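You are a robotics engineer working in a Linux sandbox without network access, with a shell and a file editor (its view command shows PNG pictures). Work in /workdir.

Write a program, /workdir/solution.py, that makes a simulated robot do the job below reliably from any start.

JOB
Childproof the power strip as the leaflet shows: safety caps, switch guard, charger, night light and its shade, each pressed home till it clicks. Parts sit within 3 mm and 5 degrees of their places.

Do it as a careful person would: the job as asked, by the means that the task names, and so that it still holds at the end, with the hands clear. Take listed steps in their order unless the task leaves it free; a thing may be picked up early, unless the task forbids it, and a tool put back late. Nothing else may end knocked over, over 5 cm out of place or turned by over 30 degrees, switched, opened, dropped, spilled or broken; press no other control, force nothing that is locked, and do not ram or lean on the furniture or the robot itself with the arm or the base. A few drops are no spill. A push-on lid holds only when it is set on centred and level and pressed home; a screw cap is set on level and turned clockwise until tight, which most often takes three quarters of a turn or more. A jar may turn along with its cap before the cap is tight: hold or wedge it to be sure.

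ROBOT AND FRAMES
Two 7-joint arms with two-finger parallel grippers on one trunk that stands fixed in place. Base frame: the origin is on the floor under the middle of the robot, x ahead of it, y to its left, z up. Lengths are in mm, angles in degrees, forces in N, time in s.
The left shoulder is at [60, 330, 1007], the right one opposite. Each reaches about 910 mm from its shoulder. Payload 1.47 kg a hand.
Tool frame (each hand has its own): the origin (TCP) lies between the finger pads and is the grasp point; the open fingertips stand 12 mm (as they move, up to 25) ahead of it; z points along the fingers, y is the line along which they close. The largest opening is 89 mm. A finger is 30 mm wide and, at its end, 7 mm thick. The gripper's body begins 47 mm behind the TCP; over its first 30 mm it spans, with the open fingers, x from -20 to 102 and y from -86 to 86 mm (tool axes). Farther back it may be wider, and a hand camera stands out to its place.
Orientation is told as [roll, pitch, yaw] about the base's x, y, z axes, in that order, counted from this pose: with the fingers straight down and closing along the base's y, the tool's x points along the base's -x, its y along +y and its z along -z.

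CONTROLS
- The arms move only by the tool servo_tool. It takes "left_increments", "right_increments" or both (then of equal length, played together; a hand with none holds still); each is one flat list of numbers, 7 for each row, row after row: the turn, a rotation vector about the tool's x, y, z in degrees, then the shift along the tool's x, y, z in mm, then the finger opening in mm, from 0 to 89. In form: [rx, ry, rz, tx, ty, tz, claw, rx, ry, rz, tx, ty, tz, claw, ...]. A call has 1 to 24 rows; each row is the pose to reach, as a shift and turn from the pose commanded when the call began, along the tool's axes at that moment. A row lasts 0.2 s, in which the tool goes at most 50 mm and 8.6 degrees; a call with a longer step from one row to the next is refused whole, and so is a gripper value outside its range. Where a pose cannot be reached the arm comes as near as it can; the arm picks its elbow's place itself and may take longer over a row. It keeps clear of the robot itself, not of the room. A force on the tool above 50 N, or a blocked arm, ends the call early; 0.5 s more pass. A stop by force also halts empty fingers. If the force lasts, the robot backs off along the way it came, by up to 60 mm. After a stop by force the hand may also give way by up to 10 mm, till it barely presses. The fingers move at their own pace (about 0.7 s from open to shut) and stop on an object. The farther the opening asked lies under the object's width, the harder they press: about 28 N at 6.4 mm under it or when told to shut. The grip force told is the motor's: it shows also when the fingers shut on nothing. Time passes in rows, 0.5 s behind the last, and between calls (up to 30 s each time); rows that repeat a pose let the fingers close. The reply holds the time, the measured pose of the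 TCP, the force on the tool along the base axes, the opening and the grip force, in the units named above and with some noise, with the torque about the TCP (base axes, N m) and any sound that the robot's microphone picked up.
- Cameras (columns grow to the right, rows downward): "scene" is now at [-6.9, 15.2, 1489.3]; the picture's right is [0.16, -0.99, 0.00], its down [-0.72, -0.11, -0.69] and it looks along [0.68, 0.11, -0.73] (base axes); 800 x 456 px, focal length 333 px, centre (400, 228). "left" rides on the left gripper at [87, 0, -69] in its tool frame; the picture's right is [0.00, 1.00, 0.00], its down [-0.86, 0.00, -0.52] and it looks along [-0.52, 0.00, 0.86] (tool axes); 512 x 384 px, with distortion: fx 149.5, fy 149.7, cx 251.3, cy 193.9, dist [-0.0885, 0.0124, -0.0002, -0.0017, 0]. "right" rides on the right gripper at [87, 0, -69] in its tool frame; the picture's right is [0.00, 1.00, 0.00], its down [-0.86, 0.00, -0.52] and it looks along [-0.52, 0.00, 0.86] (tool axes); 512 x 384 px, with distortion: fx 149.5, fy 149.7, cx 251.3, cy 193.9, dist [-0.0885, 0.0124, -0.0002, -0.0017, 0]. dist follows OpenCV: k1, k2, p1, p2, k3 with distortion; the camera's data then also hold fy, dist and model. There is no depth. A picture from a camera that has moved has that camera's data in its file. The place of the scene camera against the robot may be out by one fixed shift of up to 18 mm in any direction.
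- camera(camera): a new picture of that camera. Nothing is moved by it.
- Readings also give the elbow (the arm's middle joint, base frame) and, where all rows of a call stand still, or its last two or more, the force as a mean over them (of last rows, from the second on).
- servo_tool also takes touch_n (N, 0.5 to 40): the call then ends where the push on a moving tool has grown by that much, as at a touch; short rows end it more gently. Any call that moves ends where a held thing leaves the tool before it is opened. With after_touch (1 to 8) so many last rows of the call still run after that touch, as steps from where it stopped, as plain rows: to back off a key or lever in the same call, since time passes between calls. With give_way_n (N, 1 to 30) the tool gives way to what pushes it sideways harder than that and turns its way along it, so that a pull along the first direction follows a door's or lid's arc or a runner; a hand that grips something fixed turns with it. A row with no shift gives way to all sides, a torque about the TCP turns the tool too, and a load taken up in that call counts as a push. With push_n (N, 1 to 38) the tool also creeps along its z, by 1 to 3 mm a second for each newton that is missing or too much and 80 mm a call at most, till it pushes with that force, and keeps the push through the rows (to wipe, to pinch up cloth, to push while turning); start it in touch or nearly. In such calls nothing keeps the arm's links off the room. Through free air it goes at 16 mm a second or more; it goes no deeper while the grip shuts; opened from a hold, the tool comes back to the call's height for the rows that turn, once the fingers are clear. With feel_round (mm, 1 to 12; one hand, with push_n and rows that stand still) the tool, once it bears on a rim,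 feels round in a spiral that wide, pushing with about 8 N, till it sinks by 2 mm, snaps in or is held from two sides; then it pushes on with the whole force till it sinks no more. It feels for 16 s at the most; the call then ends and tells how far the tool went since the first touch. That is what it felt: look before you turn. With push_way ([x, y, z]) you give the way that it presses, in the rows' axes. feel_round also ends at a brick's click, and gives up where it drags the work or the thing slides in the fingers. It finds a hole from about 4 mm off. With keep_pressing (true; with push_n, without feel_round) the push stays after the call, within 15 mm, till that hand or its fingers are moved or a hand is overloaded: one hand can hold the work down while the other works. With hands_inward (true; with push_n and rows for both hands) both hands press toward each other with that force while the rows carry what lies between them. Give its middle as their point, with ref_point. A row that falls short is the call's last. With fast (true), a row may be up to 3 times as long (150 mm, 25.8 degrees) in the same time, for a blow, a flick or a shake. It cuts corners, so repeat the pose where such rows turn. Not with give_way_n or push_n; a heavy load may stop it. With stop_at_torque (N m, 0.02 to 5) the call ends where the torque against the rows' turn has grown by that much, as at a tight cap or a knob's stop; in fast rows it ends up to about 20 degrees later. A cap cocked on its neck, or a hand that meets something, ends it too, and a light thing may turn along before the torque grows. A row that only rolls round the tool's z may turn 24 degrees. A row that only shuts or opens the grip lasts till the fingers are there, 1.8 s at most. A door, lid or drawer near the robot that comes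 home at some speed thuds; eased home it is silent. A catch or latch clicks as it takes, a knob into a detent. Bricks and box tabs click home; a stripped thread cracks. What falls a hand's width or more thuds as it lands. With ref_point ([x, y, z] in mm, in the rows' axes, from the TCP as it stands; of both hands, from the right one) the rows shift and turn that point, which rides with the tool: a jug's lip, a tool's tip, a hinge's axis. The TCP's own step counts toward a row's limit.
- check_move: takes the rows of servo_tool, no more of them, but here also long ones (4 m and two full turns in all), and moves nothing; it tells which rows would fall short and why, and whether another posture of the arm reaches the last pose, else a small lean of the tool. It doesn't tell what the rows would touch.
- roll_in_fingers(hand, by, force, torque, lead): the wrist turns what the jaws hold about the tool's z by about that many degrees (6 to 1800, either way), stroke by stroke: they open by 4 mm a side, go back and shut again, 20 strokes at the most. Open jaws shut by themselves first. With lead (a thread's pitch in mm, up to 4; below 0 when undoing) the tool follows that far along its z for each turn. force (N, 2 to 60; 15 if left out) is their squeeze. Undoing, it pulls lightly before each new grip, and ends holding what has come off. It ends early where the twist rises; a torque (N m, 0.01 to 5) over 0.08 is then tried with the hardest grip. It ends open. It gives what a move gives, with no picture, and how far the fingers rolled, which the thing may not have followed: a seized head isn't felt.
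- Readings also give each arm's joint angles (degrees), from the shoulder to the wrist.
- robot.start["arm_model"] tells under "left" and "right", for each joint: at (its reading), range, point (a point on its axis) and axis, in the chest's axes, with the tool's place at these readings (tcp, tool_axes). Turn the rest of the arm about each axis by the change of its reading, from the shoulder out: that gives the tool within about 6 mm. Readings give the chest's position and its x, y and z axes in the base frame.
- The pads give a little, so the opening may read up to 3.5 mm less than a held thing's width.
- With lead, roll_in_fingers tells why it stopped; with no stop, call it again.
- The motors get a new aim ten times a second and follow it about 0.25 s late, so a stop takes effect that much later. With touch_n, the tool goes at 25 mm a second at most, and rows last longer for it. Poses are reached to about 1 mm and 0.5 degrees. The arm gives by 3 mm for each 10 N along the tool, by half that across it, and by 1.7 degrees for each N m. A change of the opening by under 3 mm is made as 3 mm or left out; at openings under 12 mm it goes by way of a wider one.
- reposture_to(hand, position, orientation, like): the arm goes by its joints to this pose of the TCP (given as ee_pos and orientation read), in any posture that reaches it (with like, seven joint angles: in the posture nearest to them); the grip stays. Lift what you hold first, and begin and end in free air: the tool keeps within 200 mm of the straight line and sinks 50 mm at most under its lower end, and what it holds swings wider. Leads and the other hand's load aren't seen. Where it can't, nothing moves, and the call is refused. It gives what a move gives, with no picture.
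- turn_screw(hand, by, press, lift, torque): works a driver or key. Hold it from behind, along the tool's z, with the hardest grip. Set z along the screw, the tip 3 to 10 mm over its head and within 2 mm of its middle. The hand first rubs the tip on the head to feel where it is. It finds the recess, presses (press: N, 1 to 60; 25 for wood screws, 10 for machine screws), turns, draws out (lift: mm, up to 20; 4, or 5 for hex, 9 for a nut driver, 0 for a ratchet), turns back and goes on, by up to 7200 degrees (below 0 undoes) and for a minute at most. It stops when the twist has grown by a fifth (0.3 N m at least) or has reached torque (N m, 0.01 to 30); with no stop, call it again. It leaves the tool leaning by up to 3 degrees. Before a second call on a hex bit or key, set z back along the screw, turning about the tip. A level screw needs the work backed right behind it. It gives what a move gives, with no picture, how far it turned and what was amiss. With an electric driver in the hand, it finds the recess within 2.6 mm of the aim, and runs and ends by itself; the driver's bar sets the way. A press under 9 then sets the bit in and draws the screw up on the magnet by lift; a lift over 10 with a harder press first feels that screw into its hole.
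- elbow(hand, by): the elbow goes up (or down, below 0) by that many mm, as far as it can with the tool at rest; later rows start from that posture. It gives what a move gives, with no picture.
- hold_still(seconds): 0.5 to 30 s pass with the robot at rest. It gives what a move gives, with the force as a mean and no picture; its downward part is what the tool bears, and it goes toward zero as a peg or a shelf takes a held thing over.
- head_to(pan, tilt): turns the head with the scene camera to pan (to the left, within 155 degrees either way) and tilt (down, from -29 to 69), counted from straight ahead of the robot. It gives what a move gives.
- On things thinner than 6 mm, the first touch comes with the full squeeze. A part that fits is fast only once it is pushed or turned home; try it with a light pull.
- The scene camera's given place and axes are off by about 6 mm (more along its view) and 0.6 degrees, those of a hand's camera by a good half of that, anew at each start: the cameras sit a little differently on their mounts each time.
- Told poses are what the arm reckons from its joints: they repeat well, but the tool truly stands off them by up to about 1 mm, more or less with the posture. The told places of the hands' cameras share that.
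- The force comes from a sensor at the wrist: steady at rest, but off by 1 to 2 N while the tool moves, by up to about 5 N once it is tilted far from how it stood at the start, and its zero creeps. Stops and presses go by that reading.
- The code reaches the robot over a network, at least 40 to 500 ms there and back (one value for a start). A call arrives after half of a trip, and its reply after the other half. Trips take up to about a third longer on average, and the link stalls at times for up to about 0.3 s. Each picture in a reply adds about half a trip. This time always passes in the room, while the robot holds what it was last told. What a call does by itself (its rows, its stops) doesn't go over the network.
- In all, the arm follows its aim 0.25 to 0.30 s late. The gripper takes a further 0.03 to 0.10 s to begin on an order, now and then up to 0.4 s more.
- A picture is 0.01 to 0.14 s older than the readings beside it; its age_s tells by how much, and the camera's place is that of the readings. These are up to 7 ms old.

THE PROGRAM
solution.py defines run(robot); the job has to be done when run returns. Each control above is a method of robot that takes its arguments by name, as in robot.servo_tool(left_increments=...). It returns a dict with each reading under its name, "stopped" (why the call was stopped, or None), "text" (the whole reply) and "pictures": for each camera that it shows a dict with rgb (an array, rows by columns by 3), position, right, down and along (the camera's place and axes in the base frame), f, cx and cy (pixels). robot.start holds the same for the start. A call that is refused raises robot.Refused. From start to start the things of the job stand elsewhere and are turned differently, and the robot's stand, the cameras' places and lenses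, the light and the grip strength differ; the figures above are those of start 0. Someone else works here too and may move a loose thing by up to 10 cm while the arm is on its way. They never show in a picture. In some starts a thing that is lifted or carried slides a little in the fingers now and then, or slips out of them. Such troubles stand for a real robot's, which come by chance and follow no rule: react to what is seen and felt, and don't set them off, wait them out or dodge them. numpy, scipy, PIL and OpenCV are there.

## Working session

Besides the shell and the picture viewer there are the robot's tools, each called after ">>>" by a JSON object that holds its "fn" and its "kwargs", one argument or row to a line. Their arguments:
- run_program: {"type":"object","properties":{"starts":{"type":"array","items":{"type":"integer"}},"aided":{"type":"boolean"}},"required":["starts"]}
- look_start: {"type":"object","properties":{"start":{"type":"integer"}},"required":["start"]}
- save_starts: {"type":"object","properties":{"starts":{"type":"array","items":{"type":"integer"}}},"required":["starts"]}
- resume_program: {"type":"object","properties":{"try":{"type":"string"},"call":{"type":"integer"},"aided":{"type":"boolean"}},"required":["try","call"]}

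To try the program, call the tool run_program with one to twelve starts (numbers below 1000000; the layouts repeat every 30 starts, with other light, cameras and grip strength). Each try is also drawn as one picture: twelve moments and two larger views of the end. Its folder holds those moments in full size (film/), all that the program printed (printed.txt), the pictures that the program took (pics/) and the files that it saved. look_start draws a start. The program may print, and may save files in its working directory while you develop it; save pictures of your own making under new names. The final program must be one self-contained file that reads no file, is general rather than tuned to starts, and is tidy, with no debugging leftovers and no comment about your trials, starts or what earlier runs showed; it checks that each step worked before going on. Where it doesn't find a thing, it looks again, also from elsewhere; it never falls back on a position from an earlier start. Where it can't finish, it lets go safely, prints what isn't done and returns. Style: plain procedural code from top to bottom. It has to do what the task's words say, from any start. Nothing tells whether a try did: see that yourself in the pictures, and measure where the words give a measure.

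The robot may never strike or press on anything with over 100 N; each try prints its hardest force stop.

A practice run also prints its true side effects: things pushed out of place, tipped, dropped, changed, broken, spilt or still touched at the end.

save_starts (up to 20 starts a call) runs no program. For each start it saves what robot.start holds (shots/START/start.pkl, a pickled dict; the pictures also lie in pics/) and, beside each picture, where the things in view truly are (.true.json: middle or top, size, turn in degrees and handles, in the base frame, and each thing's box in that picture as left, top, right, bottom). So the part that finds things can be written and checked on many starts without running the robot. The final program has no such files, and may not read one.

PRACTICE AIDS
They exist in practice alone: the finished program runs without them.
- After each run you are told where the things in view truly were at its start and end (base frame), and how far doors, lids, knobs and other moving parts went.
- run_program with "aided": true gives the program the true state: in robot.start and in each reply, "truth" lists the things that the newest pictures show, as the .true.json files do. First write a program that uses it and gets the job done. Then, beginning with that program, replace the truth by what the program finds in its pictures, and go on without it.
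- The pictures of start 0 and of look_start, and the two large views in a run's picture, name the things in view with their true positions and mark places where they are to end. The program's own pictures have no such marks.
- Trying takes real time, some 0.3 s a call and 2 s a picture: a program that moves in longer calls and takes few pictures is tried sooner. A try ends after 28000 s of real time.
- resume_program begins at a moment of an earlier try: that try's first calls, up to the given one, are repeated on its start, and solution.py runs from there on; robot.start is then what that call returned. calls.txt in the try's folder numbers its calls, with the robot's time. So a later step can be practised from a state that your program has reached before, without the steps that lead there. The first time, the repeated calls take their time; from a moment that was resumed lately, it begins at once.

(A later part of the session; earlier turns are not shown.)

```bash
cd /workdir/dev && cat src/40_motion.py src/50_plan.py
```

```text
# ---------------------------------------------------------------- the arms

SHOULDER = dict(left=np.array([60.0, 330, 1007]), right=np.array([60.0, -330, 1007]))
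UPPER_ARM, FOREARM, WRIST = np.array([[52.5, 0, 293], [-77.5, 0, 342.5], [-76, 0, 246.8]])
JOINT_RANGE = np.array([[-175, -116, -175, -3, -175, -95, -175], [175, 118, 175, 181, 175, 178, 175]])
JOINT_SIGNS = dict(left=np.array([-1, 1, -1, 1, -1, 1, -1]), right=np.ones(7))
FLANGE = np.diag([-1.0, -1, 1])


def swings(axis, radians):
    """Rotation matrices about y (axis 1) or z (axis 2)."""
    a, b = (axis + 1) % 3, (axis + 2) % 3
    R = np.tile(np.eye(3), (len(radians), 1, 1))
    R[:, a, a] = R[:, b, b] = np.cos(radians)
    R[:, b, a], R[:, a, b] = np.sin(radians), -np.sin(radians)
    return R


def arm_shape(hand, joints):
    """Elbows, wrists and tool poses for rows of joint angles."""
    turns = [swings(2 - i % 2, q) for i, q in enumerate(np.radians(joints * JOINT_SIGNS[hand]).T)]
    frames = list(itertools.accumulate(turns, np.matmul))
    elbows = SHOULDER[hand] + frames[2] @ UPPER_ARM
    wrists = elbows + frames[3] @ FOREARM
    tools = np.tile(np.eye(4), (len(joints), 1, 1))
    tools[:, :3, :3], tools[:, :3, 3] = frames[6] @ FLANGE, wrists + frames[5] @ WRIST
    return elbows, wrists, tools


def postures(hand, T):
    """Rows of joint angles that put the tool at a pose, for a range of the last joint's angles."""
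    q7 = np.radians(np.arange(-165, 166, 3.0))
    hand_axes = T[:3, :3] @ FLANGE @ swings(2, -q7)
    to_wrist = T[:3, 3] - hand_axes @ WRIST - SHOULDER[hand]
    span = norm(to_wrist, axis=1)
    bend = (span ** 2 - UPPER_ARM @ UPPER_ARM - FOREARM @ FOREARM) / (2 * norm(UPPER_ARM) * norm(FOREARM))
    q4 = np.arccos(bend.clip(-1, 1)) + np.arctan(UPPER_ARM[0] / UPPER_ARM[2]) - np.arctan(FOREARM[0] / FOREARM[2])
    chord = UPPER_ARM + swings(1, q4) @ FOREARM
    slant, ahead = np.arctan2(chord[:, 0], chord[:, 2]), to_wrist / span[:, None]
    side = (ahead * hand_axes[:, :, 1]).sum(1, keepdims=True)
    across = hand_axes[:, :, 1] - side * ahead
    swivel = -side / np.tan(q4 - slant)[:, None] / (norm(across, axis=1, keepdims=True) + 1e-9)
    across /= norm(across, axis=1, keepdims=True) + 1e-9
    valid, found = (abs(bend) < 1) & (abs(swivel[:, 0]) <= 1), [np.zeros((0, 7))]
    for way in (1, -1) if valid.any() else ():
        out = swivel * across + way * np.sqrt(1 - swivel.clip(-1, 1) ** 2) * np.cross(ahead, across)
        upper = np.stack([out, np.cross(ahead, out), ahead], -1) @ swings(1, -slant)
        rest = np.swapaxes(upper @ swings(1, q4), 1, 2) @ hand_axes
        q5, q6 = np.arctan2(-rest[:, 0, 1], rest[:, 1, 1]), np.arctan2(-rest[:, 2, 0], rest[:, 2, 2])
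        for s in (1, -1):
            q1, q3 = np.arctan2(s * upper[:, 1, 2], s * upper[:, 0, 2]), np.arctan2(s * upper[:, 2, 1], -s * upper[:, 2, 0])
            found.append(np.c_[q1, s * np.arccos(upper[:, 2, 2].clip(-1, 1)), q3, q4, q5, q6, q7][valid])
    joints = np.degrees(np.vstack(found)) * JOINT_SIGNS[hand]
    return joints[((joints > JOINT_RANGE[0] + 8) & (joints < JOINT_RANGE[1] - 8)).all(1)]


def arm_is_clear(elbows, wrists, sink=0):
    points = np.array([wrists, (2 * wrists + elbows) / 3, elbows])
    return (points[..., 2] - sink > height_at(W["bulk"], points) + 85).all(0)


def posture(hand, T, near=None, sink=0):
    """The easiest posture for a tool pose that is to sink so far: (its awkwardness, joint angles) or (inf, None)."""
    joints = postures(hand, T)
    if not len(joints):
        return np.inf, None
    elbows, wrists, _ = arm_shape(hand, joints)
    easy = SHOULDER[hand] + [0, 150 * np.sign(SHOULDER[hand][1]), 260]
    costs = norm(elbows - easy, axis=1) / 100 + ((joints / [90, 200, 90, 1e3, 110, 200, 140]) ** 2).sum(1)
    if near is not None:
        costs += abs(joints - near).max(1) / 100
    costs[~arm_is_clear(elbows, wrists, sink)] = np.inf
    return costs.min(), joints[costs.argmin()] if costs.min() < np.inf else None


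def outward(hand, point):
    way = (point - SHOULDER[hand]) * [1, 1, 0]
    return way / norm(way)


@functools.cache
def gripper_points(opening):
    points = []
    for box in gripper_boxes(opening) + [((-45, 45), (-45, 45), (-290, -190))]:
        spacing = 6 if box[2][0] > -50 else 14 if box[2][0] > -150 else 30
        points += itertools.product(*[np.linspace(a, b, int((b - a) / spacing) + 2) for a, b in box])
    return np.array(points)


def clearance(heights, tools, points):
    """How high above a relief the lowest of the tool's points is, for each of its poses."""
    placed = points @ np.swapaxes(tools[..., :3, :3], -1, -2) + tools[..., None, :3, 3]
    return (placed[..., 2] - height_at(heights, placed)).min(-1)


def widened(heights, by):
    return cv2.dilate(heights, cv2.getStructuringElement(cv2.MORPH_ELLIPSE, (by + 1, by + 1)))


# ------------------------------------------------------------------ moving

def reading(hand, name):
    return np.array(W["readings"][f"{hand}_{name}"], float)


def tool_pose(hand):
    T = shift(*reading(hand, "ee_pos"))
    T[:3, :3] = Rotation.from_euler("xyz", reading(hand, "orientation"), degrees=True).as_matrix()
    return T @ DOWN


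def held_pose():
    return tool_pose(W["held"]["hand"]) @ inv(W["held"]["grasp"])


def holding(hand):
    return reading(hand, "grip_width") > 3


def take_note(hand, reply, aim):
    """Keep a reply's readings. True if the move ran to its end."""
    W["readings"].update(reply)
    W["clicks"] += "snap" in str(reply.get("heard"))
    W["aim"][hand] = tool_pose(hand) if reply["stopped"] else aim
    if W["held"] and not holding(W["held"]["hand"]):
        W["held"].setdefault("lost_at", held_pose()[:3, 3])
    return not reply["stopped"]


def move(hand, T, step=40.0, **options):
    """Servo the tool straight to a pose. True if nothing stopped it."""
    way = inv(W["aim"][hand]) @ T
    full = np.r_[rotvec(way), way[:3, 3]]
    count = int(max(norm(full[:3]) / 8, norm(full[3:]) / step)) + 1
    rows = [np.r_[full * (i + 1) / count, W["opening"][hand]] for i in range(min(count, 24))]
    reply = W["robot"].servo_tool(**{f"{hand}_increments": np.ravel(rows).tolist()}, **options)
    finished = take_note(hand, reply, W["aim"][hand] @ shift(*rows[-1][3:6]) @ turn(*rows[-1][:3]))
    return move(hand, T, step, **options) if finished and count > 24 else finished


def glide(hand, T):
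    """Move through free air, once more if the move is cut short."""
    return move(hand, T) or move(hand, T)


def grip(hand, opening):
    if opening != W["opening"][hand]:
        W["opening"][hand] = float(opening)
        glide(hand, W["aim"][hand])


def raised(T, height):
    return shift(z=height) @ T


def swing_is_clear(hand, start, end):
    """Whether the hand, what it holds and the arm keep off the table's things between two postures."""
    elbows, wrists, tools = arm_shape(hand, np.linspace(start, end, 25))
    points = gripper_points(round(float(reading(hand, "grip_width"))))
    if W["held"]:
        shape = PARTS[W["held"]["kind"]]["shape"]
        points = np.vstack([points] + [carry(inv(W["held"]["grasp"]), patch[1]) for patch in shape])
    room = clearance(widened(relief(W["parts"]), 8), tools, points)
    return room.min() > min(20, room[0] - 2, room[-1] - 2) and arm_is_clear(elbows, wrists)[3:-3].all()


def repose(hand, T, joints):
    angles = Rotation.from_matrix((T @ DOWN)[:3, :3]).as_euler("xyz", degrees=True)
    reply = W["robot"].reposture_to(hand=hand, position=T[:3, 3].tolist(), orientation=angles.tolist(), like=joints.tolist())
    return take_note(hand, reply, T)


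def hop(hand, T, joints):
    """Go to a pose by the joints: at once if the robot finds the way, else in short hops."""
    now = reading(hand, "joint angles")
    for count in (1, int(abs(joints - now).max() / 30) + 2):
        path = np.linspace(now, joints, count + 1)[1:]
        try:
            return all(repose(hand, *stop) for stop in zip([*arm_shape(hand, path)[2][:-1], T], path))
        except W["robot"].Refused:
            continue
    return False


def swing(hand, T, sink=0):
    """Go to a pose by the joints, rising at either end as far as is needed. False if there is no clear way."""
    def lifted(pose, height):
        return shift(*(-0.3 * height * outward(hand, pose[:3, 3]))) @ raised(pose, height)

    now = reading(hand, "joint angles")
    for before, after in sorted(itertools.product((0, 50, 110), repeat=2), key=sum):
        first, last = lifted(W["aim"][hand], before), lifted(T, after)
        risen = postures(hand, first) if before else now[None]
        end = posture(hand, last, now, sink + after)[1]
        if len(risen) and end is not None and swing_is_clear(hand, risen[norm(risen - now, axis=1).argmin()], end):
            return (not before or glide(hand, first)) and hop(hand, last, end) and (not after or glide(hand, T))
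    return False


def rest_pose(hand):
    return shift(330, 520 * np.sign(SHOULDER[hand][1]), 1000) @ turn(z=180) @ DOWN


def park(hand):
    if norm(W["aim"][hand] - rest_pose(hand)) > 1 and not swing(hand, rest_pose(hand)):
        glide(hand, shift(*(-60 * outward(hand, W["aim"][hand][:3, 3]))) @ raised(W["aim"][hand], 100))
        swing(hand, rest_pose(hand))


def travel(hand, T, height=0):
    """Take a hand to a height over a pose, with the other one out of the way. True if it got there."""
    T = raised(T, height)
    park(HANDS[1 - HANDS.index(hand)])
    if not swing(hand, T, height) and not (W["held"] and "lost_at" in W["held"]):
        park(hand)
        swing(hand, T, height)
    return norm(tool_pose(hand)[:3, 3] - T[:3, 3]) < 5


def lower(hand, T, force=4, step=2.5):
    """Move down to a pose gently, ending at a touch. Returns how far above it the tool is."""
    move(hand, T, step, touch_n=force)
    return tool_pose(hand)[2, 3] - T[2, 3]


def lift(hand, height):
    """Raise a hand gently. False if what it holds is stuck."""
    T = raised(W["aim"][hand], height)
    return any(move(hand, T, step=3, touch_n=9) for _ in range(2))


def feel_in(hand, radius, force):
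    """Feel round for the way in and push down."""
    way = W["aim"][hand][:3, :3].T @ [0, 0, -1]
    reply = W["robot"].servo_tool(**{f"{hand}_increments": [0, 0, 0, 0, 0, 0, W["opening"][hand]] * 15},
                                  push_n=force, push_way=way.tolist(), feel_round=radius)
    take_note(hand, reply, None)
    W["aim"][hand] = tool_pose(hand)


def press(hand, zero, limit, floor):
    """Push straight down, yielding sideways, until a click, a force or a height is reached; then ease off."""
    clicks, force = W["clicks"], reading(hand, "force") - zero
    for _ in range(25):
        if W["clicks"] > clicks or force[2] > limit - 1.5 or tool_pose(hand)[2, 3] < floor:
            break
        depth = np.clip((limit - force[2]) / 2.5, 1, 3)
        aside = np.clip(0.25 * force, -2, 2) - 0.2 * depth * outward(hand, W["aim"][hand][:3, 3]) * (force[2] > 3)
        if not move(hand, shift(aside[0], aside[1], -depth) @ W["aim"][hand]):
            break
        force = reading(hand, "force") - zero
    deepest = tool_pose(hand)
    move(hand, deepest, step=8)
    return deepest[2, 3]

# ---------------------------------------------------------------- planning
# A place is a pose that a part has or may be given. A grasp is the tool's pose
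# in the part's frame: the pads lie on two of its sides, pitched by some angle.

@functools.cache
def grasp_sets(kind):
    """The grasps of a part, in sets of one orientation."""
    (w, d, h), sets = PARTS[kind]["size"], []
    for spin, pitch in itertools.product(range(0, 360, 30 if kind == "shade" else 90), range(-90, 91, 15)):
        width, length = (w, d) if spin % 180 else (d, w)
        flat = 7 if kind == "shade" else length / 2 - 4
        face = np.array(list(itertools.product(np.arange(-flat, flat + 0.1), [0], np.arange(1, h - 0.9, 0.5))))
        found = []
        for x, low in itertools.product(range(-20, 21, 4), [-6, -2, 2, 4] + list(range(7, h - 4, 4))):
            tip = shift(x, 0, low + 15 * abs(np.sin(np.radians(pitch)))) @ turn(y=pitch) @ DOWN
            on_pad = carry(inv(tip), face)
            covered = (abs(on_pad[:, 0]) < 15) & (on_pad[:, 2] < 0) & (on_pad[:, 2] > -35)
            if covered.sum() > 70:
                askew = abs(face[covered, 0].mean()) + 0.5 * abs(on_pad[covered, 0].mean())
                found.append((300 / covered.sum() + askew / (2 if kind == "shade" else 8),
                              turn(z=spin) @ tip @ shift(z=-tip_reach(width))))
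        costs, poses = zip(*sorted(found, key=lambda entry: entry[0]))
        sets.append(dict(pitch=abs(pitch), width=width, costs=np.array(costs), poses=np.array(poses)))
    return sets


def place_at(pose, heights, drop=0, steepest=90, **more):
    """A part may be let go up to drop above the place, from a grasp pitched by steepest at the most."""
    return dict(pose=pose, heights=heights, drop=drop, steepest=steepest, costs={}, **more)


def surroundings(part):
    """The relief without a part: as it is, and with its things a little and well widened."""
    heights = relief([other for other in W["parts"] if other is not part])
    return heights, widened(heights, 2), widened(heights, 6)


def jaw_points(width, gap):
    """The gripper round a part, opened by a gap, its fingertips as far out as when they shut."""
    return gripper_points(width + gap) + [0, 0, tip_reach(width) - tip_reach(width + gap)]


def hold_costs(place, hand, grasps):
    """How hard it is for a hand to hold a part at a place, for each grasp of a set; inf where it can't."""
    tools = place["pose"] @ grasps["poses"]
    lean, out = 180 - tilt(tools[0]), outward(hand, tools[0, :3, 3])
    if lean > 72 or abs(tools[0, 2, 1]) > 0.4 or grasps["pitch"] > place["steepest"]:
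        return np.inf
    for spare in (35, 15, 5, -5, -15):
        strain = posture(hand, shift(*(spare * out)) @ raised(tools[0], 25), sink=25)[0]
        if strain < np.inf:
            break
    else:
        return np.inf
    _, tight, loose = place["heights"]
    lack = np.maximum(1.4 - clearance(tight, tools, jaw_points(grasps["width"], 7)), 0)
    crowded = clearance(loose, tools, jaw_points(grasps["width"], 12)) + lack < 1
    costs = 0.15 * strain + (lean / 45) ** 2 + (35 - spare) / 40 + 0.4 * lack + crowded
    costs += (grasps["pitch"] / place["steepest"]) ** 2 * (2 if "goal" in place else 0.5)
    beyond = (tools[:, :3, 3] - tools[0, :3, 3]) @ out + 5 > spare
    return np.where(beyond | (lack > place["drop"]), np.inf, costs)


def transfer(kind, start, target):
    """The best way for one hand to take a part from one place to another."""
    best = dict(cost=np.inf)
    for (index, grasps), hand in itertools.product(enumerate(grasp_sets(kind)), HANDS):
        costs = grasps["costs"]
        for place in (start, target):
            if costs.min() >= best["cost"]:
                break
            if (hand, index) not in place["costs"]:
                place["costs"][hand, index] = hold_costs(place, hand, grasps)
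            costs = costs + place["costs"][hand, index]
        if costs.min() < best["cost"]:
            best = dict(cost=costs.min(), hand=hand, grasp=grasps["poses"][costs.argmin()], width=grasps["width"],
                        start=start, target=target, key=(hand, index))
    return best


def transfers(kind, start, targets):
    ways = [transfer(kind, start, target) for target in targets]
    return sorted((way for way in ways if way["cost"] < np.inf), key=lambda way: way["cost"])


def stands(heights):
    """Places for an upright part over the boards' free holes."""
    places = []
    for index, board in enumerate(W["boards"]):
        for x, y in HOLES:
            if height_at(heights[0], patch_of_table(carry(board, (x, y, 0)), 24, 4, 0)).max() < board[2, 3] + 1:
                places += [place_at(board @ shift(x, y) @ turn(z=yaw), heights, drop=5, board=index)
                           for yaw in range(0, 360, 30)]
    return places


def plan(part, goals):
    """The next transfer on a part's easiest way to one of its goals on the strip, or None."""
    kind, heights = part["kind"], surroundings(part)
    start = place_at(part["pose"], heights)
    start["costs"].update({key: np.inf for key in part["failed"]})
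    seats = [(goal, goal @ turn(z=yaw)) for goal in goals for yaw in range(0, 360, max(PARTS[kind]["symmetry"], 30))]
    ends = [place_at(W["strip"] @ seat, heights, steepest=35, goal=goal, seat=seat) for goal, seat in seats]
    ways = transfers(kind, start, ends)[:1] if part["sure"] else []
    if not ways or ways[0]["cost"] > 6:
        onward = ((way, transfers(kind, way["target"], ends)) for way in transfers(kind, start, stands(heights)))
        ways += itertools.islice((dict(way, cost=0.6 * (way["cost"] + rest[0]["cost"]) + 2) for way, rest in onward if rest), 6)
    return min((way for way in ways if way["cost"] < 10), key=lambda way: way["cost"], default=None)


def refuge():
    """The easiest place over a hole for the part that is held, or None."""
    held = W["held"]
    grasps = dict(pitch=0, width=held["width"], poses=held["grasp"][None])
    options = [(np.min(hold_costs(place, held["hand"], grasps)), place) for place in stands(surroundings(None))]
    return min((option for option in options if option[0] < np.inf), key=lambda option: option[0], default=(0, None))[1]


@functools.cache
def surface(kind):
    """Points all over a part's outside."""
    points = []
    for _, corners, normal in PARTS[kind]["shape"]:
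        if normal is None:
            a, b, c = corners[ConvexHull(corners).simplices].transpose(1, 0, 2)
            points += [a + (b - a) * i / 12 + (c - a) * j / 12 for i in range(13) for j in range(13 - i)]
    points = np.vstack(points)
    return points[np.unique((points / 1.5).round(), axis=0, return_index=True)[1]]


def pinches(part, heights, roll):
    """Rough grips on a part that no pad can lie flat on, the firmest first: (cost, hand, tool pose, width)."""
    cloud, centre, found = carry(part["pose"], surface(part["kind"])), middle(part["kind"], part["pose"]), []
    level_axis = part["pose"][:3, abs(part["pose"][2, :2]).argmin()]
    yaws = np.degrees(np.arctan2(level_axis[1], level_axis[0])) + np.arange(0, 360, 15)
    for yaw, pitch in itertools.product(yaws, range(-60, 61, 5 if roll else 15)):
        aim = turn(z=yaw) @ turn(x=roll) @ turn(y=pitch) @ DOWN
        spots = {hand: centre + 5 * outward(hand, centre) - 22 * aim[:3, 2] + [0, 0, 25] for hand in HANDS}
        hands = [hand for hand in HANDS if posture(hand, shift(*spots[hand]) @ aim)[0] < np.inf]
        for offset in range(-18, 19, 2 if roll else 6) if hands else ():
            for depth in range(10, -15, -2):
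                tips = shift(*(centre + turn(z=yaw)[:3, :3] @ (offset, 0, -depth))) @ aim
                x, y, z = local = carry(inv(tips), cloud).T
                passed, gripped = y[(abs(x) < 17) & (z < 2)], local.T[(abs(x) < 15) & (z < 0) & (z > -35)]
                if len(gripped) <= 10:
                    break
                width = round(np.ptp(passed))
                T = tips @ shift(0, (passed.max() + passed.min()) / 2, -tip_reach(width))
                slack = width - np.ptp(gripped[:, 1])
                if slack < 4 and clearance(heights[0 if roll else 1], T, jaw_points(width, 9)) > 1.2:
                    ends = [gripped[s * gripped[:, 1] > (s * gripped[:, 1]).max() - 0.8] for s in (1, -1)]
                    skew = norm((ends[0].mean(0) - ends[1].mean(0))[::2]) / width
                    cost = 6 * skew + abs(slack) + 3 / min(map(len, ends)) ** 0.5 + (pitch / 50) ** 2
                    found += [(cost, hand, T, width) for hand in hands]
                    break
    return sorted(found, key=lambda entry: entry[0])


def free_spots(hand, heights):
    """Two spots on the bare table within easy reach."""
    room = 2 * cv2.distanceTransform(np.uint8((heights < W["table"] + 1) & (W["top"] > 0)), cv2.DIST_L2, 3)
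    points = table_points(2, W["table"])
    merit = np.minimum(room, 70) - abs(norm((points - SHOULDER[hand])[..., :2], axis=2) - 500) / 8
    first = points.reshape(-1, 3)[merit.argmax()]
    merit[norm(points - first, axis=2) < 80] = -np.inf
    return first, points.reshape(-1, 3)[merit.argmax()]


def bed(part, hand, grasp, width, heights):
    """Where to lay a held part down so that it lies free, its top up or towards the shoulder: (cost, pose)."""
    kind, best = part["kind"], (np.inf, None)
    closing = (part["pose"] @ grasp)[:3, 1]
    rolls = (0, -45, 45, -90, 90) if tilt(part["pose"]) > 110 else (0,)
    for spot, roll, yaw in itertools.product(free_spots(hand, heights[0]), rolls, range(0, 360, 30)):
        T = turn(z=yaw) @ turn(*(roll * closing)) @ part["pose"]
        T = shift(*(spot - middle(kind, T))[:2], spot[2] - lowest(kind, T)) @ T
        lack, lean = max(1.5 - clearance(heights[2], T @ grasp, jaw_points(width, 12)), 0), 180 - tilt(T @ grasp)
        cost = 3 * T[:3, 2] @ outward(hand, spot) + abs(tilt(T) - 90) / 8 * (len(rolls) > 1) + lack / 3 + (lean / 45) ** 2
        if cost < best[0] and lack < 8 and lean < 65:
            cost += 0.15 * posture(hand, raised(T @ grasp, 25), sink=25)[0]
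            best = min(best, (cost, raised(T, lack)), key=lambda entry: entry[0])
    return best


def plan_shunt(part):
    """A transfer that takes a part out of an awkward spot, by a grip that hasn't failed yet; or None."""
    heights, tried, passed = surroundings(part), [], part["failed"].count("pinch")
    for cost, hand, T, width in (grip for roll in (0, 20, -20) for grip in pinches(part, heights, roll)):
        spare = shift(*(5 * outward(hand, T[:3, 3])))
        if all(abs(T[:3, 1] @ axis) < 0.99 for axis in tried) and posture(hand, spare @ raised(T, 20), sink=20)[0] < np.inf:
            grasp = inv(part["pose"]) @ T
            pose = bed(part, hand, grasp, width, heights)[1]
            if pose is not None and len(tried) < passed:
                tried.append(T[:3, 1])
            elif pose is not None:
                return dict(cost=cost, hand=hand, grasp=grasp, width=width, start=place_at(part["pose"], heights),
                            target=place_at(pose, heights, rough=True), key="pinch")
    return None
```

```bash
cd /workdir/dev && cat src/55_look.py src/60_actions.py src/70_run.py; cat mk.sh dbg.py drop.py
```

```text
# ----------------------------------------------------------------- looking

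COUNTS = dict(guard=1, shade=1, light=1, charger=1, cap=4)


def take_view(hand):
    picture = W["robot"].camera(camera=hand)["pictures"][hand]
    return make_view(hand, picture, tool_pose(hand), float(reading(hand, "grip_width")))


def update_relief():
    W["ground"] = relief()
    W["bulk"] = widened(W["ground"], 50)
    for part in W["parts"]:
        if part["seat"] is not None:
            part["pose"] = W["strip"] @ part["seat"]


def aimed(hand, point, lean, spin, across, up):
    """A turn of the tool, and the line of sight on which its camera then has a point."""
    out = outward(hand, point)
    T = turn(z=np.degrees(np.arctan2(out[1], out[0]))) @ turn(y=-lean) @ turn(z=spin) @ DOWN
    return T, (T @ turn(y=up - 31) @ turn(x=across))[:3, 2]


def look(part, earlier):
    """A close view of a part: of its marks, and from a side that the earlier views lack. None if there is no way."""
    point, marked = middle(part["kind"], part["pose"]), part["pose"][:3, :3] @ PARTS[part["kind"]]["shape"][1][2]
    heights = np.maximum(widened(relief(W["parts"]), 8), W["ground"] + 25)
    hiding, options = surroundings(part)[0], []
    lines = [(point - eye(view)[:3, 3]) / norm(point - eye(view)[:3, 3]) for view in earlier]
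    seen = max([0.0] + [-line @ marked for line in lines])
    for hand, *angles in itertools.product(HANDS, (0, 20, 45), range(60, 301, 60), (-33, 0, 33), (-3, 15, 35)):
        T, sight = aimed(hand, point, *angles)
        ranges, slant = np.arange(135, 256, 15), np.degrees(np.arccos(-sight[2]))
        tools = np.array([shift(*(point - r * sight - carry(T, CAMERA))) @ T for r in ranges])
        clear = np.flatnonzero(clearance(heights, tools, gripper_points(89)) > 20) if slant < 62 else []
        if len(clear):
            tool, path = tools[clear[0]], point - np.outer(np.arange(6, 120, 4), sight)
            cost = ranges[clear[0]] / 60 + abs(slant - (42 if earlier else 25)) / 20
            cost += 3 * (height_at(hiding, path) > path[:, 2]).any() + sum(3 * ramp(sight @ line, 0.5, 1) for line in lines)
            cost += norm(tool[:3, 3] - W["aim"][hand][:3, 3]) / 500 - 4 * max(min(-sight @ marked, 0.8) - seen, 0)
            options.append((cost + 0.2 * posture(hand, tool)[0], hand, tool))
    for cost, hand, T in sorted(options, key=lambda option: option[0])[:4]:
        if cost < np.inf:
            grip(hand, 89)
            if travel(hand, T):
                return take_view(hand)
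    return None


def sweep(spots, height):
    """Wide views from over spots (x, y, lean) on each hand's side of the table."""
    views = []
    for hand in HANDS:
        grip(hand, 89)
        for x, y, lean in spots:
            T = turn(y=-lean) @ turn(z=180) @ DOWN
            T[:3, 3] = np.array([x, y * np.sign(SHOULDER[hand][1]), height]) - carry(T, CAMERA)
            if posture(hand, T)[0] < np.inf and travel(hand, T):
                views.append(take_view(hand))
    return views


def view_strip():
    """Views of the strip by each hand, with the camera on several sides of it."""
    views, point = [], carry(W["strip"], (26, 0, 0))
    for hand in HANDS:
        for lean, spin in ((20, 180), (10, 90), (0, 10), (10, 270)):
            T, sight = aimed(hand, point, lean, spin, 0, 14)
            T[:3, 3] = point - 185 * sight - carry(T, CAMERA)
            if posture(hand, T)[0] < np.inf and travel(hand, T):
                views.append(take_view(hand))
    return views


def map_table(views):
    W["boards"] = max(find_boards(views), W["boards"], key=len)
    W["others"] |= find_bin(views) | find_leaflet(views)
    W["top"] = find_top(views) | W.get("top", 0)
    update_relief()


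def around(T):
    """The parts near a pose, held or not, as things that may hide what is there."""
    parts = W["parts"] + ([dict(W["held"], pose=held_pose())] if W["held"] else [])
    return [(shown(part["kind"], part["pose"]), part["pose"]) for part in parts
            if norm((part["pose"] - T)[:2, 3]) < 200]


def relocate_strip(views, guess):
    """Fit the strip's pose to these views. False if it isn't about where it is guessed to be."""
    pose, share = fit(views, STRIP, guess, (5, 5, 0, 0, 0, 3), reaches=(4, 2, 2), in_front=around(guess))
    if share > 0.45:
        W["strip"] = pose
        update_relief()
    return share > 0.45


def list_parts(views):
    """Add the parts that these views show to those that are known."""
    for kind, count in COUNTS.items():
        missing = count - sum(part["kind"] == kind for part in W["parts"])
        if missing > 0:
            W["parts"] += find_parts(views, kind, missing)


def survey():
    """Find the strip, calibrate the cameras on it and map the table. False if there is no strip."""
    views = []
    for spots in SWEEPS:
        views += sweep(spots, 1000)
        for hand in HANDS:
            white = np.median([wood_colour(view) for view in views if view["name"] == hand], 0) / [1.21, 1, 0.66]
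            W["white"][hand] = white / white[1]
        score, strip = find_strip(views)
        if score > 0.35:
            break
    else:
        return False
    W["strip"] = strip
    map_table(views)
    close = view_strip()
    calibrate(close + [view for view in views if norm(eye(view)[:3, 3] - strip[:3, 3]) < 300])
    views += close
    for hand in HANDS:
        balance(hand, [view for view in views if view["name"] == hand])
    for view in views:
        view.pop("maps", None)
    map_table(views[:len(views) - len(close)])
    list_parts(views)
    if len(W["parts"]) < sum(COUNTS.values()):
        search()
    return True


SWEEPS = [[(590, 440, 20), (730, 420, 32), (730, 130, 32), (590, 130, 20)],
          [(480, 560, 10), (660, 600, 20), (800, 300, 35), (660, 280, 20), (480, 270, 10), (500, 40, 15)],
          [(560, 520, 15), (790, 500, 35), (640, 360, 20), (790, 180, 35), (640, 40, 20), (470, 170, 10)]]


def search():
    """Look over the whole table again, each time from other places."""
    W["searches"] += 1
    views = sweep(SWEEPS[W["searches"] % len(SWEEPS)], 965)
    if not relocate_strip(nearest(views, W["strip"][:3, 3], 3), W["strip"]):
        guess = find_strip(views)[1]
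        relocate_strip(nearest(views, guess[:3, 3], 3), guess)
    map_table(views)
    list_parts(views)
    W["stale"] = False


def forget(part):
    W["parts"] = [other for other in W["parts"] if other is not part]


def inspect(part):
    """Find a part's pose from close by, following it if it has been moved. False if it isn't to be seen."""
    kind, views = part["kind"], []
    for _ in range(8):
        point, view = middle(kind, part["pose"]), look(part, views)
        if view is None:
            break
        views.append(view)
        focused = [focus(view, point) for view in views]
        pose, quality, lead = recognise(focused, kind, guesses(focused, kind, point) + [part["pose"]])
        if quality < 0.25 or likeness(focused[-1:], kind, pose)[1] < 0:
            forget(part)
            found = find_parts([view], kind, 1, norm((table_points(4, 0) - point)[..., :2], axis=2) < 170)
            if not found:
                return False
            part.update(found[0], rounds=part["rounds"])
            W["parts"].append(part)
            views = [view] if norm(middle(kind, part["pose"]) - point) < 30 else []
            continue
        part.update(pose=pose, quality=quality, sure=lead > 80, views=focused)
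        if len(views) >= (2 if part["sure"] and quality > 0.45 else 4):
            return True
    forget(part)
    return False

# ---------------------------------------------------------------- handling

def let_go(pose):
    """Open the fingers a little and rise clear, leaving the held part at a pose."""
    hand, part = W["held"]["hand"], W["held"]["part"]
    part["pose"], W["held"] = pose, None
    W["parts"].append(part)
    grip(hand, min(max(reading(hand, "grip_width"), 20) + 8, 89))
    glide(hand, raised(W["aim"][hand], 55))


def still_held():
    """False if the part has slipped out; it is then expected below the spot where that happened."""
    spot = W["held"].get("lost_at")
    if spot is not None:
        let_go(resting(W["held"]["kind"], (0, 0), 0, spot, height_at(W["ground"], spot)))
    return spot is None


def has_moved(part, view):
    kind, pose = part["kind"], part["pose"]
    seen, share = fit([view], shown(kind, pose), pose, (8, 8, 0, 0, 0, 10))
    return likeness([view], kind, pose)[1] < 0.1 or share > 0.6 and norm(middle(kind, seen) - middle(kind, pose)) > 4.5


def pick(part, way):
    """Take a part up. False if it has moved or isn't held; a way that fails is noted."""
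    hand, kind, width, rough = way["hand"], part["kind"], way["width"], "rough" in way["target"]
    tool, heights = part["pose"] @ way["grasp"], way["start"]["heights"]
    gap = next((g for g in (16, 12) if clearance(heights[1], tool, jaw_points(width, g)) > 0.5), 9 if rough else 7)
    above = carry(part["pose"], surface(kind))[:, 2].max() - carry(tool, jaw_points(width, gap))[:, 2].min()
    part["failed"].append(way["key"])
    grip(hand, min(width + gap, 89))
    if not travel(hand, tool, above + 25):
        return False
    view = focus(take_view(hand), middle(kind, part["pose"]))
    if has_moved(part, view):
        part["failed"].pop()
        return False
    part["pose"] = fit(part["views"] + [view], shown(kind, part["pose"]), part["pose"], (2, 2, 0, 0, 0, 2), reaches=(2, 2))[0]
    tool = part["pose"] @ way["grasp"]
    glide(hand, raised(tool, above + 20))
    if lower(hand, tool, step=5) > 3:
        glide(hand, raised(tool, above + 40))
        W["stale"] = len(part["failed"]) > 1
        return False
    grip(hand, 0)
    off = inv(tool) @ tool_pose(hand)
    forget(part)
    W["held"] = dict(part=part, kind=kind, hand=hand, width=width,
                     grasp=way["grasp"] @ shift(off[0, 3], 0, off[2, 3]) @ turn(y=rotvec(off)[1]))
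    if not holding(hand) or not rough and abs(reading(hand, "grip_width") - width) > 4.5 or not lift(hand, 21):
        let_go(part["pose"])
        return False
    glide(hand, raised(W["aim"][hand], 40))
    return still_held()


def carry_over(pose, height):
    """Bring the held part over a pose. False if there is no way or the part is lost."""
    arrived = travel(W["held"]["hand"], pose @ W["held"]["grasp"], height)
    return still_held() and arrived


def put_down(target):
    """Stand the held part in a board's hole, or lay it on the table."""
    pose, held, hand = target["pose"], W["held"], W["held"]["hand"]
    if not carry_over(pose, 50):
        return
    if "board" in target:
        view, board = take_view(hand), W["boards"][target["board"]]
        seen = fit([view], BOARD, board, (4, 4, 0, 0, 0, 1), reaches=(4, 2, 2), in_front=around(board))[0]
        pose = seen @ inv(board) @ pose
    tool = pose @ held["grasp"]
    tool = raised(tool, max(1.4 - clearance(target["heights"][1], tool, jaw_points(held["width"], 7)), 0))
    glide(hand, raised(tool, 26))
    if lower(hand, tool, force=3) > 8 and "board" in target and holding(hand):
        feel_in(hand, 5, 10)
    held["part"]["failed"] = []
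    let_go(pose)


def press_on_top(hand, part):
    """Press a part that sits in its place with the fingertips. Returns how high above its home it stays."""
    kind, T = part["kind"], W["aim"][hand].copy()
    opening, top = dict(cap=(0, 11), guard=(0, 18), charger=(0, 42), light=(13, 32), shade=(0, 33))[kind]
    grip(hand, opening)
    corner = -15 * np.sign(T[2, 0]) if abs(T[2, 0]) > 0.1 else 0
    T[:3, 3] += carry(part["pose"], (0, 0, top)) - carry(T, (corner, 0, tip_reach(opening)))
    glide(hand, raised(T, 35))
    zero = reading(hand, "force")
    lower(hand, raised(T, -2))
    height = press(hand, zero, 45, T[2, 3] - 4) - T[2, 3]
    glide(hand, raised(T, 50))
    return height


def install(seat):
    """Push the held part into its seat on the strip. True if it clicked home."""
    part, kind, hand = (W["held"][key] for key in ("part", "kind", "hand"))
    lead, clicks = dict(guard=10, shade=15).get(kind, 20), W["clicks"]
    if not carry_over(W["strip"] @ seat, lead + 25):
        return False
    for twist in (0, 3, -3):
        if not relocate_strip([take_view(hand)], W["strip"]):
            W["stale"] = True
            return False
        home = W["strip"] @ seat @ turn(z=twist) @ W["held"]["grasp"]
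        glide(hand, raised(home, lead + 22))
        zero = reading(hand, "force")
        blocked = lower(hand, raised(home, -1)) > lead + 8
        if not still_held():
            return False
        if blocked:
            glide(hand, raised(home, lead + 35))
            W["stale"] = True
            return False
        if PARTS[kind]["pins"]:
            feel_in(hand, 4, 30)
        else:
            press(hand, zero, 20, home[2, 3] - 1)
        above = tool_pose(hand)[2, 3] - home[2, 3]
        if W["clicks"] > clicks or above < 0.5 * lead or not holding(hand) or not lift(hand, lead + 25 - above):
            break
    else:
        return False
    let_go(W["strip"] @ seat)
    for _ in range(2):
        if W["clicks"] == clicks:
            press_on_top(hand, part)
    if W["clicks"] > clicks:
        part["seat"] = seat
    return W["clicks"] > clicks

# ----------------------------------------------------------------- the job
# The leaflet's steps, with each part's place in the strip's frame.

STEPS = [("cap", [shift(-30, -34), shift(26, -34), shift(82, -34), shift(26, 34)]),
         ("guard", [shift(*SWITCH)]),
         ("charger", [shift(82, 34)]),
         ("light", [shift(-30, 34)]),
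         ("shade", [shift(-30, 34, 24)])]


def free_hand(fallback=None):
    """Put down a part that is still held: over a hole if possible, else where it was taken, else right here."""
    for place in (refuge, lambda: fallback):
        target = W["held"] and place()
        if target:
            put_down(target)
    if W["held"]:
        hand = W["held"]["hand"]
        lower(hand, raised(W["aim"][hand], W["table"] - lowest(W["held"]["kind"], held_pose())), step=5)
        let_go(held_pose())


def advance(kind, goals):
    """Bring a loose part one step nearer to a goal. Returns the goal if it is home there."""
    loose = [part for part in W["parts"] if part["kind"] == kind and part["seat"] is None]
    if not loose or W["stale"]:
        return search()
    part = min(loose, key=lambda part: (part["rounds"] // 4, part["rounds"] % 4 == 0, tilt(part["pose"])))
    part["rounds"] += 1
    if not inspect(part):
        return search()
    upright = tilt(part["pose"]) < 20
    part["sure"] |= upright and part["rounds"] > 2
    way = plan(part, goals) or plan_shunt(part)
    if way is None:
        part["failed"] = []
    if way is None or not pick(part, way):
        return None
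    target = way["target"]
    if "goal" not in target:
        put_down(target)
    elif (upright or abs(reading(way["hand"], "grip_width") - way["width"]) < 1.3) and install(target["seat"]):
        return target["goal"]
    free_hand(way["start"])
    return None


def do_step(kind, goals):
    """Fit parts of a kind at all of these goals. True if each has clicked home."""
    for _ in range(10 + 4 * len(goals)):
        done = advance(kind, goals)
        goals = [goal for goal in goals if goal is not done]
        if not goals:
            return True
    return False


def run(robot):
    W.clear()
    W.update(robot=robot, readings=dict(robot.start), clicks=0, searches=0, held=None, stale=False,
             table=740.0, strip=None, boards=[], others={}, parts=[], white={},
             mount={hand: np.eye(4) for hand in HANDS}, opening={hand: 89.0 for hand in HANDS})
    W["aim"] = {hand: tool_pose(hand) for hand in HANDS}
    update_relief()
    if survey():
        for kind, goals in STEPS:
            if not do_step(kind, goals):
                break
    for hand in HANDS:
        park(hand)
    for kind, goals in STEPS:
        missing = len(goals) - sum(part["kind"] == kind and part["seat"] is not None for part in W["parts"])
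        if missing:
            print(f"Not done: {kind} ({missing} of {len(goals)} not fitted)")
#!/bin/bash
cd /workdir; bash dev/build.sh; cat dev/sol.py dev/dbg.py > solution.py; python -m pyflakes dev/sol.py 2>/dev/null; python -c "import ast;ast.parse(open('solution.py').read())"

# ======================= development logging =======================
import pickle, time, traceback
np.set_printoptions(precision=1,suppress=True,linewidth=200)
LOG=open('log.txt','w',buffering=1);D=dict(depth=0,n=0,pics=0,truth=[],events=[])
CZ=dict(cap=-4.5,light=9.5,charger=11,guard=9,shade=16.5)
def L(*a): print('%6.1f'%W.get('readings',{}).get('t',0),'c%d'%D['n'],' '*D['depth']+' '.join(str(x) for x in a),file=LOG)
def yawof(T): return np.degrees(np.arctan2(T[1,0],T[0,0]))
def pd(kind,T):
    c=carry(T,(0,0,CZ[kind]));s=f'{kind}@{c} y{yawof(T):.0f} t{tilt(T):.0f}'
    tt=[t for t in D['truth'] if t['name'].endswith(kind)]
    if tt:
        t=min(tt,key=lambda t:norm(c-t['centre']));per=PARTS[kind]['symmetry']
        s+=f" ERR{c-t['centre']} dy{(yawof(T)-t['yaw']+per/2)%per-per/2:.0f} dt{tilt(T)-t['tilt']:.0f}"
    return s
def sd():
    T=W['strip'];s=f'strip {T[:3,3]} y{yawof(T):.1f}'
    for t in D['truth']:
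        if t['name']=='power strip': s+=f" true {t['centre'][:2]} {t['yaw']}"
    return s
class Proxy:
    def __init__(s,r): s.r=r;s.start=r.start;s.Refused=r.Refused
    def __getattr__(s,name):
        def call(**kw):
            D['n']+=1
            try: r=getattr(s.r,name)(**kw)
            except s.Refused as e: L('REFUSED',name,e);raise
            if name=='camera': D['truth']=r.get('truth',[]);D['pics']+=1;return r
            h=kw.get('hand') or ('left' if 'left_increments' in kw else 'right')
            o={k:v for k,v in kw.items() if k in('touch_n','push_n','feel_round','give_way_n')};F=np.array(r[h+'_force'])
            if o and o.get('touch_n')!=9 or r['stopped'] or r.get('heard') or norm(F)>4:
                L('.',name[:5],h[0],o,r[h+'_ee_pos'],r[h+'_orientation'],'F',F,'w',r[h+'_grip_width'],r.get('heard') or '',(r['stopped'] or '').replace('stopped in row','').split('; the comm')[0][:110],[v for k,v in r.items() if 'since' in k] or '',('wrist %s q %s'%(arm_shape(h,np.array([r[h+'_joint angles']]))[1][0],r[h+'_joint angles'])) if 'blocked' in str(r['stopped']) or 'limit' in str(r['stopped']) else '')
            return r
        return call
def wrap(name,before=None,after=None):
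    f=globals()[name]
    def g(*a,**k):
        if before: L(name,before(*a,**k))
        D['depth']+=bool(before)
        try: r=f(*a,**k)
        finally: D['depth']-=bool(before)
        if after:
            s=after(r,*a,**k)
            if s is not None: L('>'+name,s)
        return r
    globals()[name]=g
def wd(w):
    if w is None: return 'NONE'
    t=w['target'];lean=lambda p:round(180-tilt(p['pose']@w['grasp']))
    return f"{'GOAL' if 'goal' in t else 'STAND' if 'board' in t else 'BED'} {w['hand']} cost {w['cost']:.1f} lean {lean(w['start'])}>{lean(t)} w{w['width']} to {t['pose'][:3,3]}"
def slim(v): return {k:(x.astype(np.uint8) if k=='rgb' else x) for k,x in v.items() if k in('name','told','tool','rgb','focal','centre','dist','clear')}
def state(): return {k:W.get(k) for k in('table','strip','boards','others','white','mount','top')}|dict(parts=[{k:p.get(k) for k in('kind','pose','seat')} for p in W['parts']],held=W['held'] and {k:W['held'][k] for k in('kind','grasp','width')})
def keep(r,hand):
    for t in D['truth']:
        if 'bin' in t['name'] or 'board' in t['name'] or 'leaflet' in t['name']:
            o=D.setdefault('furn',{}).setdefault(t['name'],t)
            if norm(np.subtract(o['centre'],t['centre']))>2.5: L('MOVED',t['name'],o['centre'],t['centre']);D['furn'][t['name']]=t
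    D['events'].append(pickle.dumps(dict(view=slim(r),n=D['n'],where=[f.name for f in traceback.extract_stack() if f.name!='g'][-5:-1],truth=D['truth'],state=state())))
wrap('take_view',after=lambda r,h:keep(r,h) or (('held '+pd(W['held']['kind'],held_pose())) if W['held'] else None))
wrap('survey',lambda:'',lambda r:sd()+' boards %d others %d'%(len(W['boards']),len(W['others'])))
wrap('calibrate',after=lambda r,v:(round(r,2),len(v)))
wrap('find_strip',after=lambda r,v:round(r[0],2))
wrap('find_parts',after=lambda r,v,k,*a:[k]+['%.2f '%p['quality']+pd(k,p['pose']).split(' ERR')[0] for p in r])
wrap('search',lambda:'')
wrap('inspect',lambda p:p['kind'],lambda r,p:f"{r} {pd(p['kind'],p['pose'])} q{p['quality']:.2f} sure {p.get('sure')} views {len(p.get('views',[]))}")
wrap('plan',after=lambda r,*a:wd(r));wrap('plan_shunt',after=lambda r,*a:wd(r))
wrap('pick',lambda p,w:'',lambda r,p,w:f"{r} {pd(p['kind'],p['pose'])} w {reading(w['hand'],'grip_width')}")
wrap('travel',after=lambda r,h,T,*a:None if r else f'FAILED {h} {T[:3,3]} at {tool_pose(h)[:3,3]}')
wrap('swing',after=lambda r,h,T,*a:None if r else f'no way {h} {T[:3,3]}')
wrap('relocate_strip',after=lambda r,v,g:f"{r} {fit(v,STRIP,W['strip'],(5,5,0,0,0,3),reaches=(2,),in_front=around(g))[1]:.2f} "+sd())
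wrap('has_moved',after=lambda r,p,v:f"{r} like {likeness([v],p['kind'],p['pose'])[1]:.2f} share {fit([v],shown(p['kind'],p['pose']),p['pose'],(1,1,0,0,0,1),reaches=(2,))[1]:.2f}")
wrap('recognise',after=lambda r,v,k,p:f"n{len(v)} q{r[1]:.2f} lead {min(r[2],999):.0f} {pd(k,r[0])}" if any(f.name=='inspect' for f in traceback.extract_stack()[-5:]) else None)
wrap('still_held',after=lambda r:None if r else 'DROPPED')
wrap('lift',after=lambda r,*a:None if r else 'STUCK')
wrap('lower',after=lambda r,*a,**k:round(r,1))
wrap('put_down',lambda *a:'');wrap('install',lambda t:t[:3,3],lambda r,*a:r);wrap('press_on_top',lambda *a:'',lambda r,*a:round(r,1))
_run=run
def run(robot):
    t0=time.process_time()
    try: _run(Proxy(robot))
    except Exception: L(traceback.format_exc());raise
    finally:
        pickle.dump(D['events'],open('views.pkl','wb'));print('calls',D['n'],'pics',D['pics'],'cpu',round(time.process_time()-t0),'fitted',sum(p['seat'] is not None for p in W['parts']))

# ======================= practice: let parts fall over the strip =======================
_install=install;DR=dict(cap=1,guard=1,charger=1,light=1,shade=1);RS=None
def install(seat):
    global RS
    RS=RS or np.random.RandomState(int(abs(W['strip'][0,3])*100))
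    kind,hand=W['held']['kind'],W['held']['hand']
    if DR[kind] and (kind!='cap' or RS.rand()<.5):
        DR[kind]-=1
        P=W['strip']@shift(RS.uniform(-40,80),RS.uniform(-35,35))@turn(z=0);P[:3,:3]=(W['strip']@seat)[:3,:3]
        if carry_over(P@turn(*RS.uniform(-12,12,3)),70 if kind in('light','shade') else 55):
            L('TESTDROP',kind);grip(hand,min(reading(hand,'grip_width')+12,89));W['held']['lost_at']=held_pose()[:3,3];still_held();return False
    return _install(seat)
```

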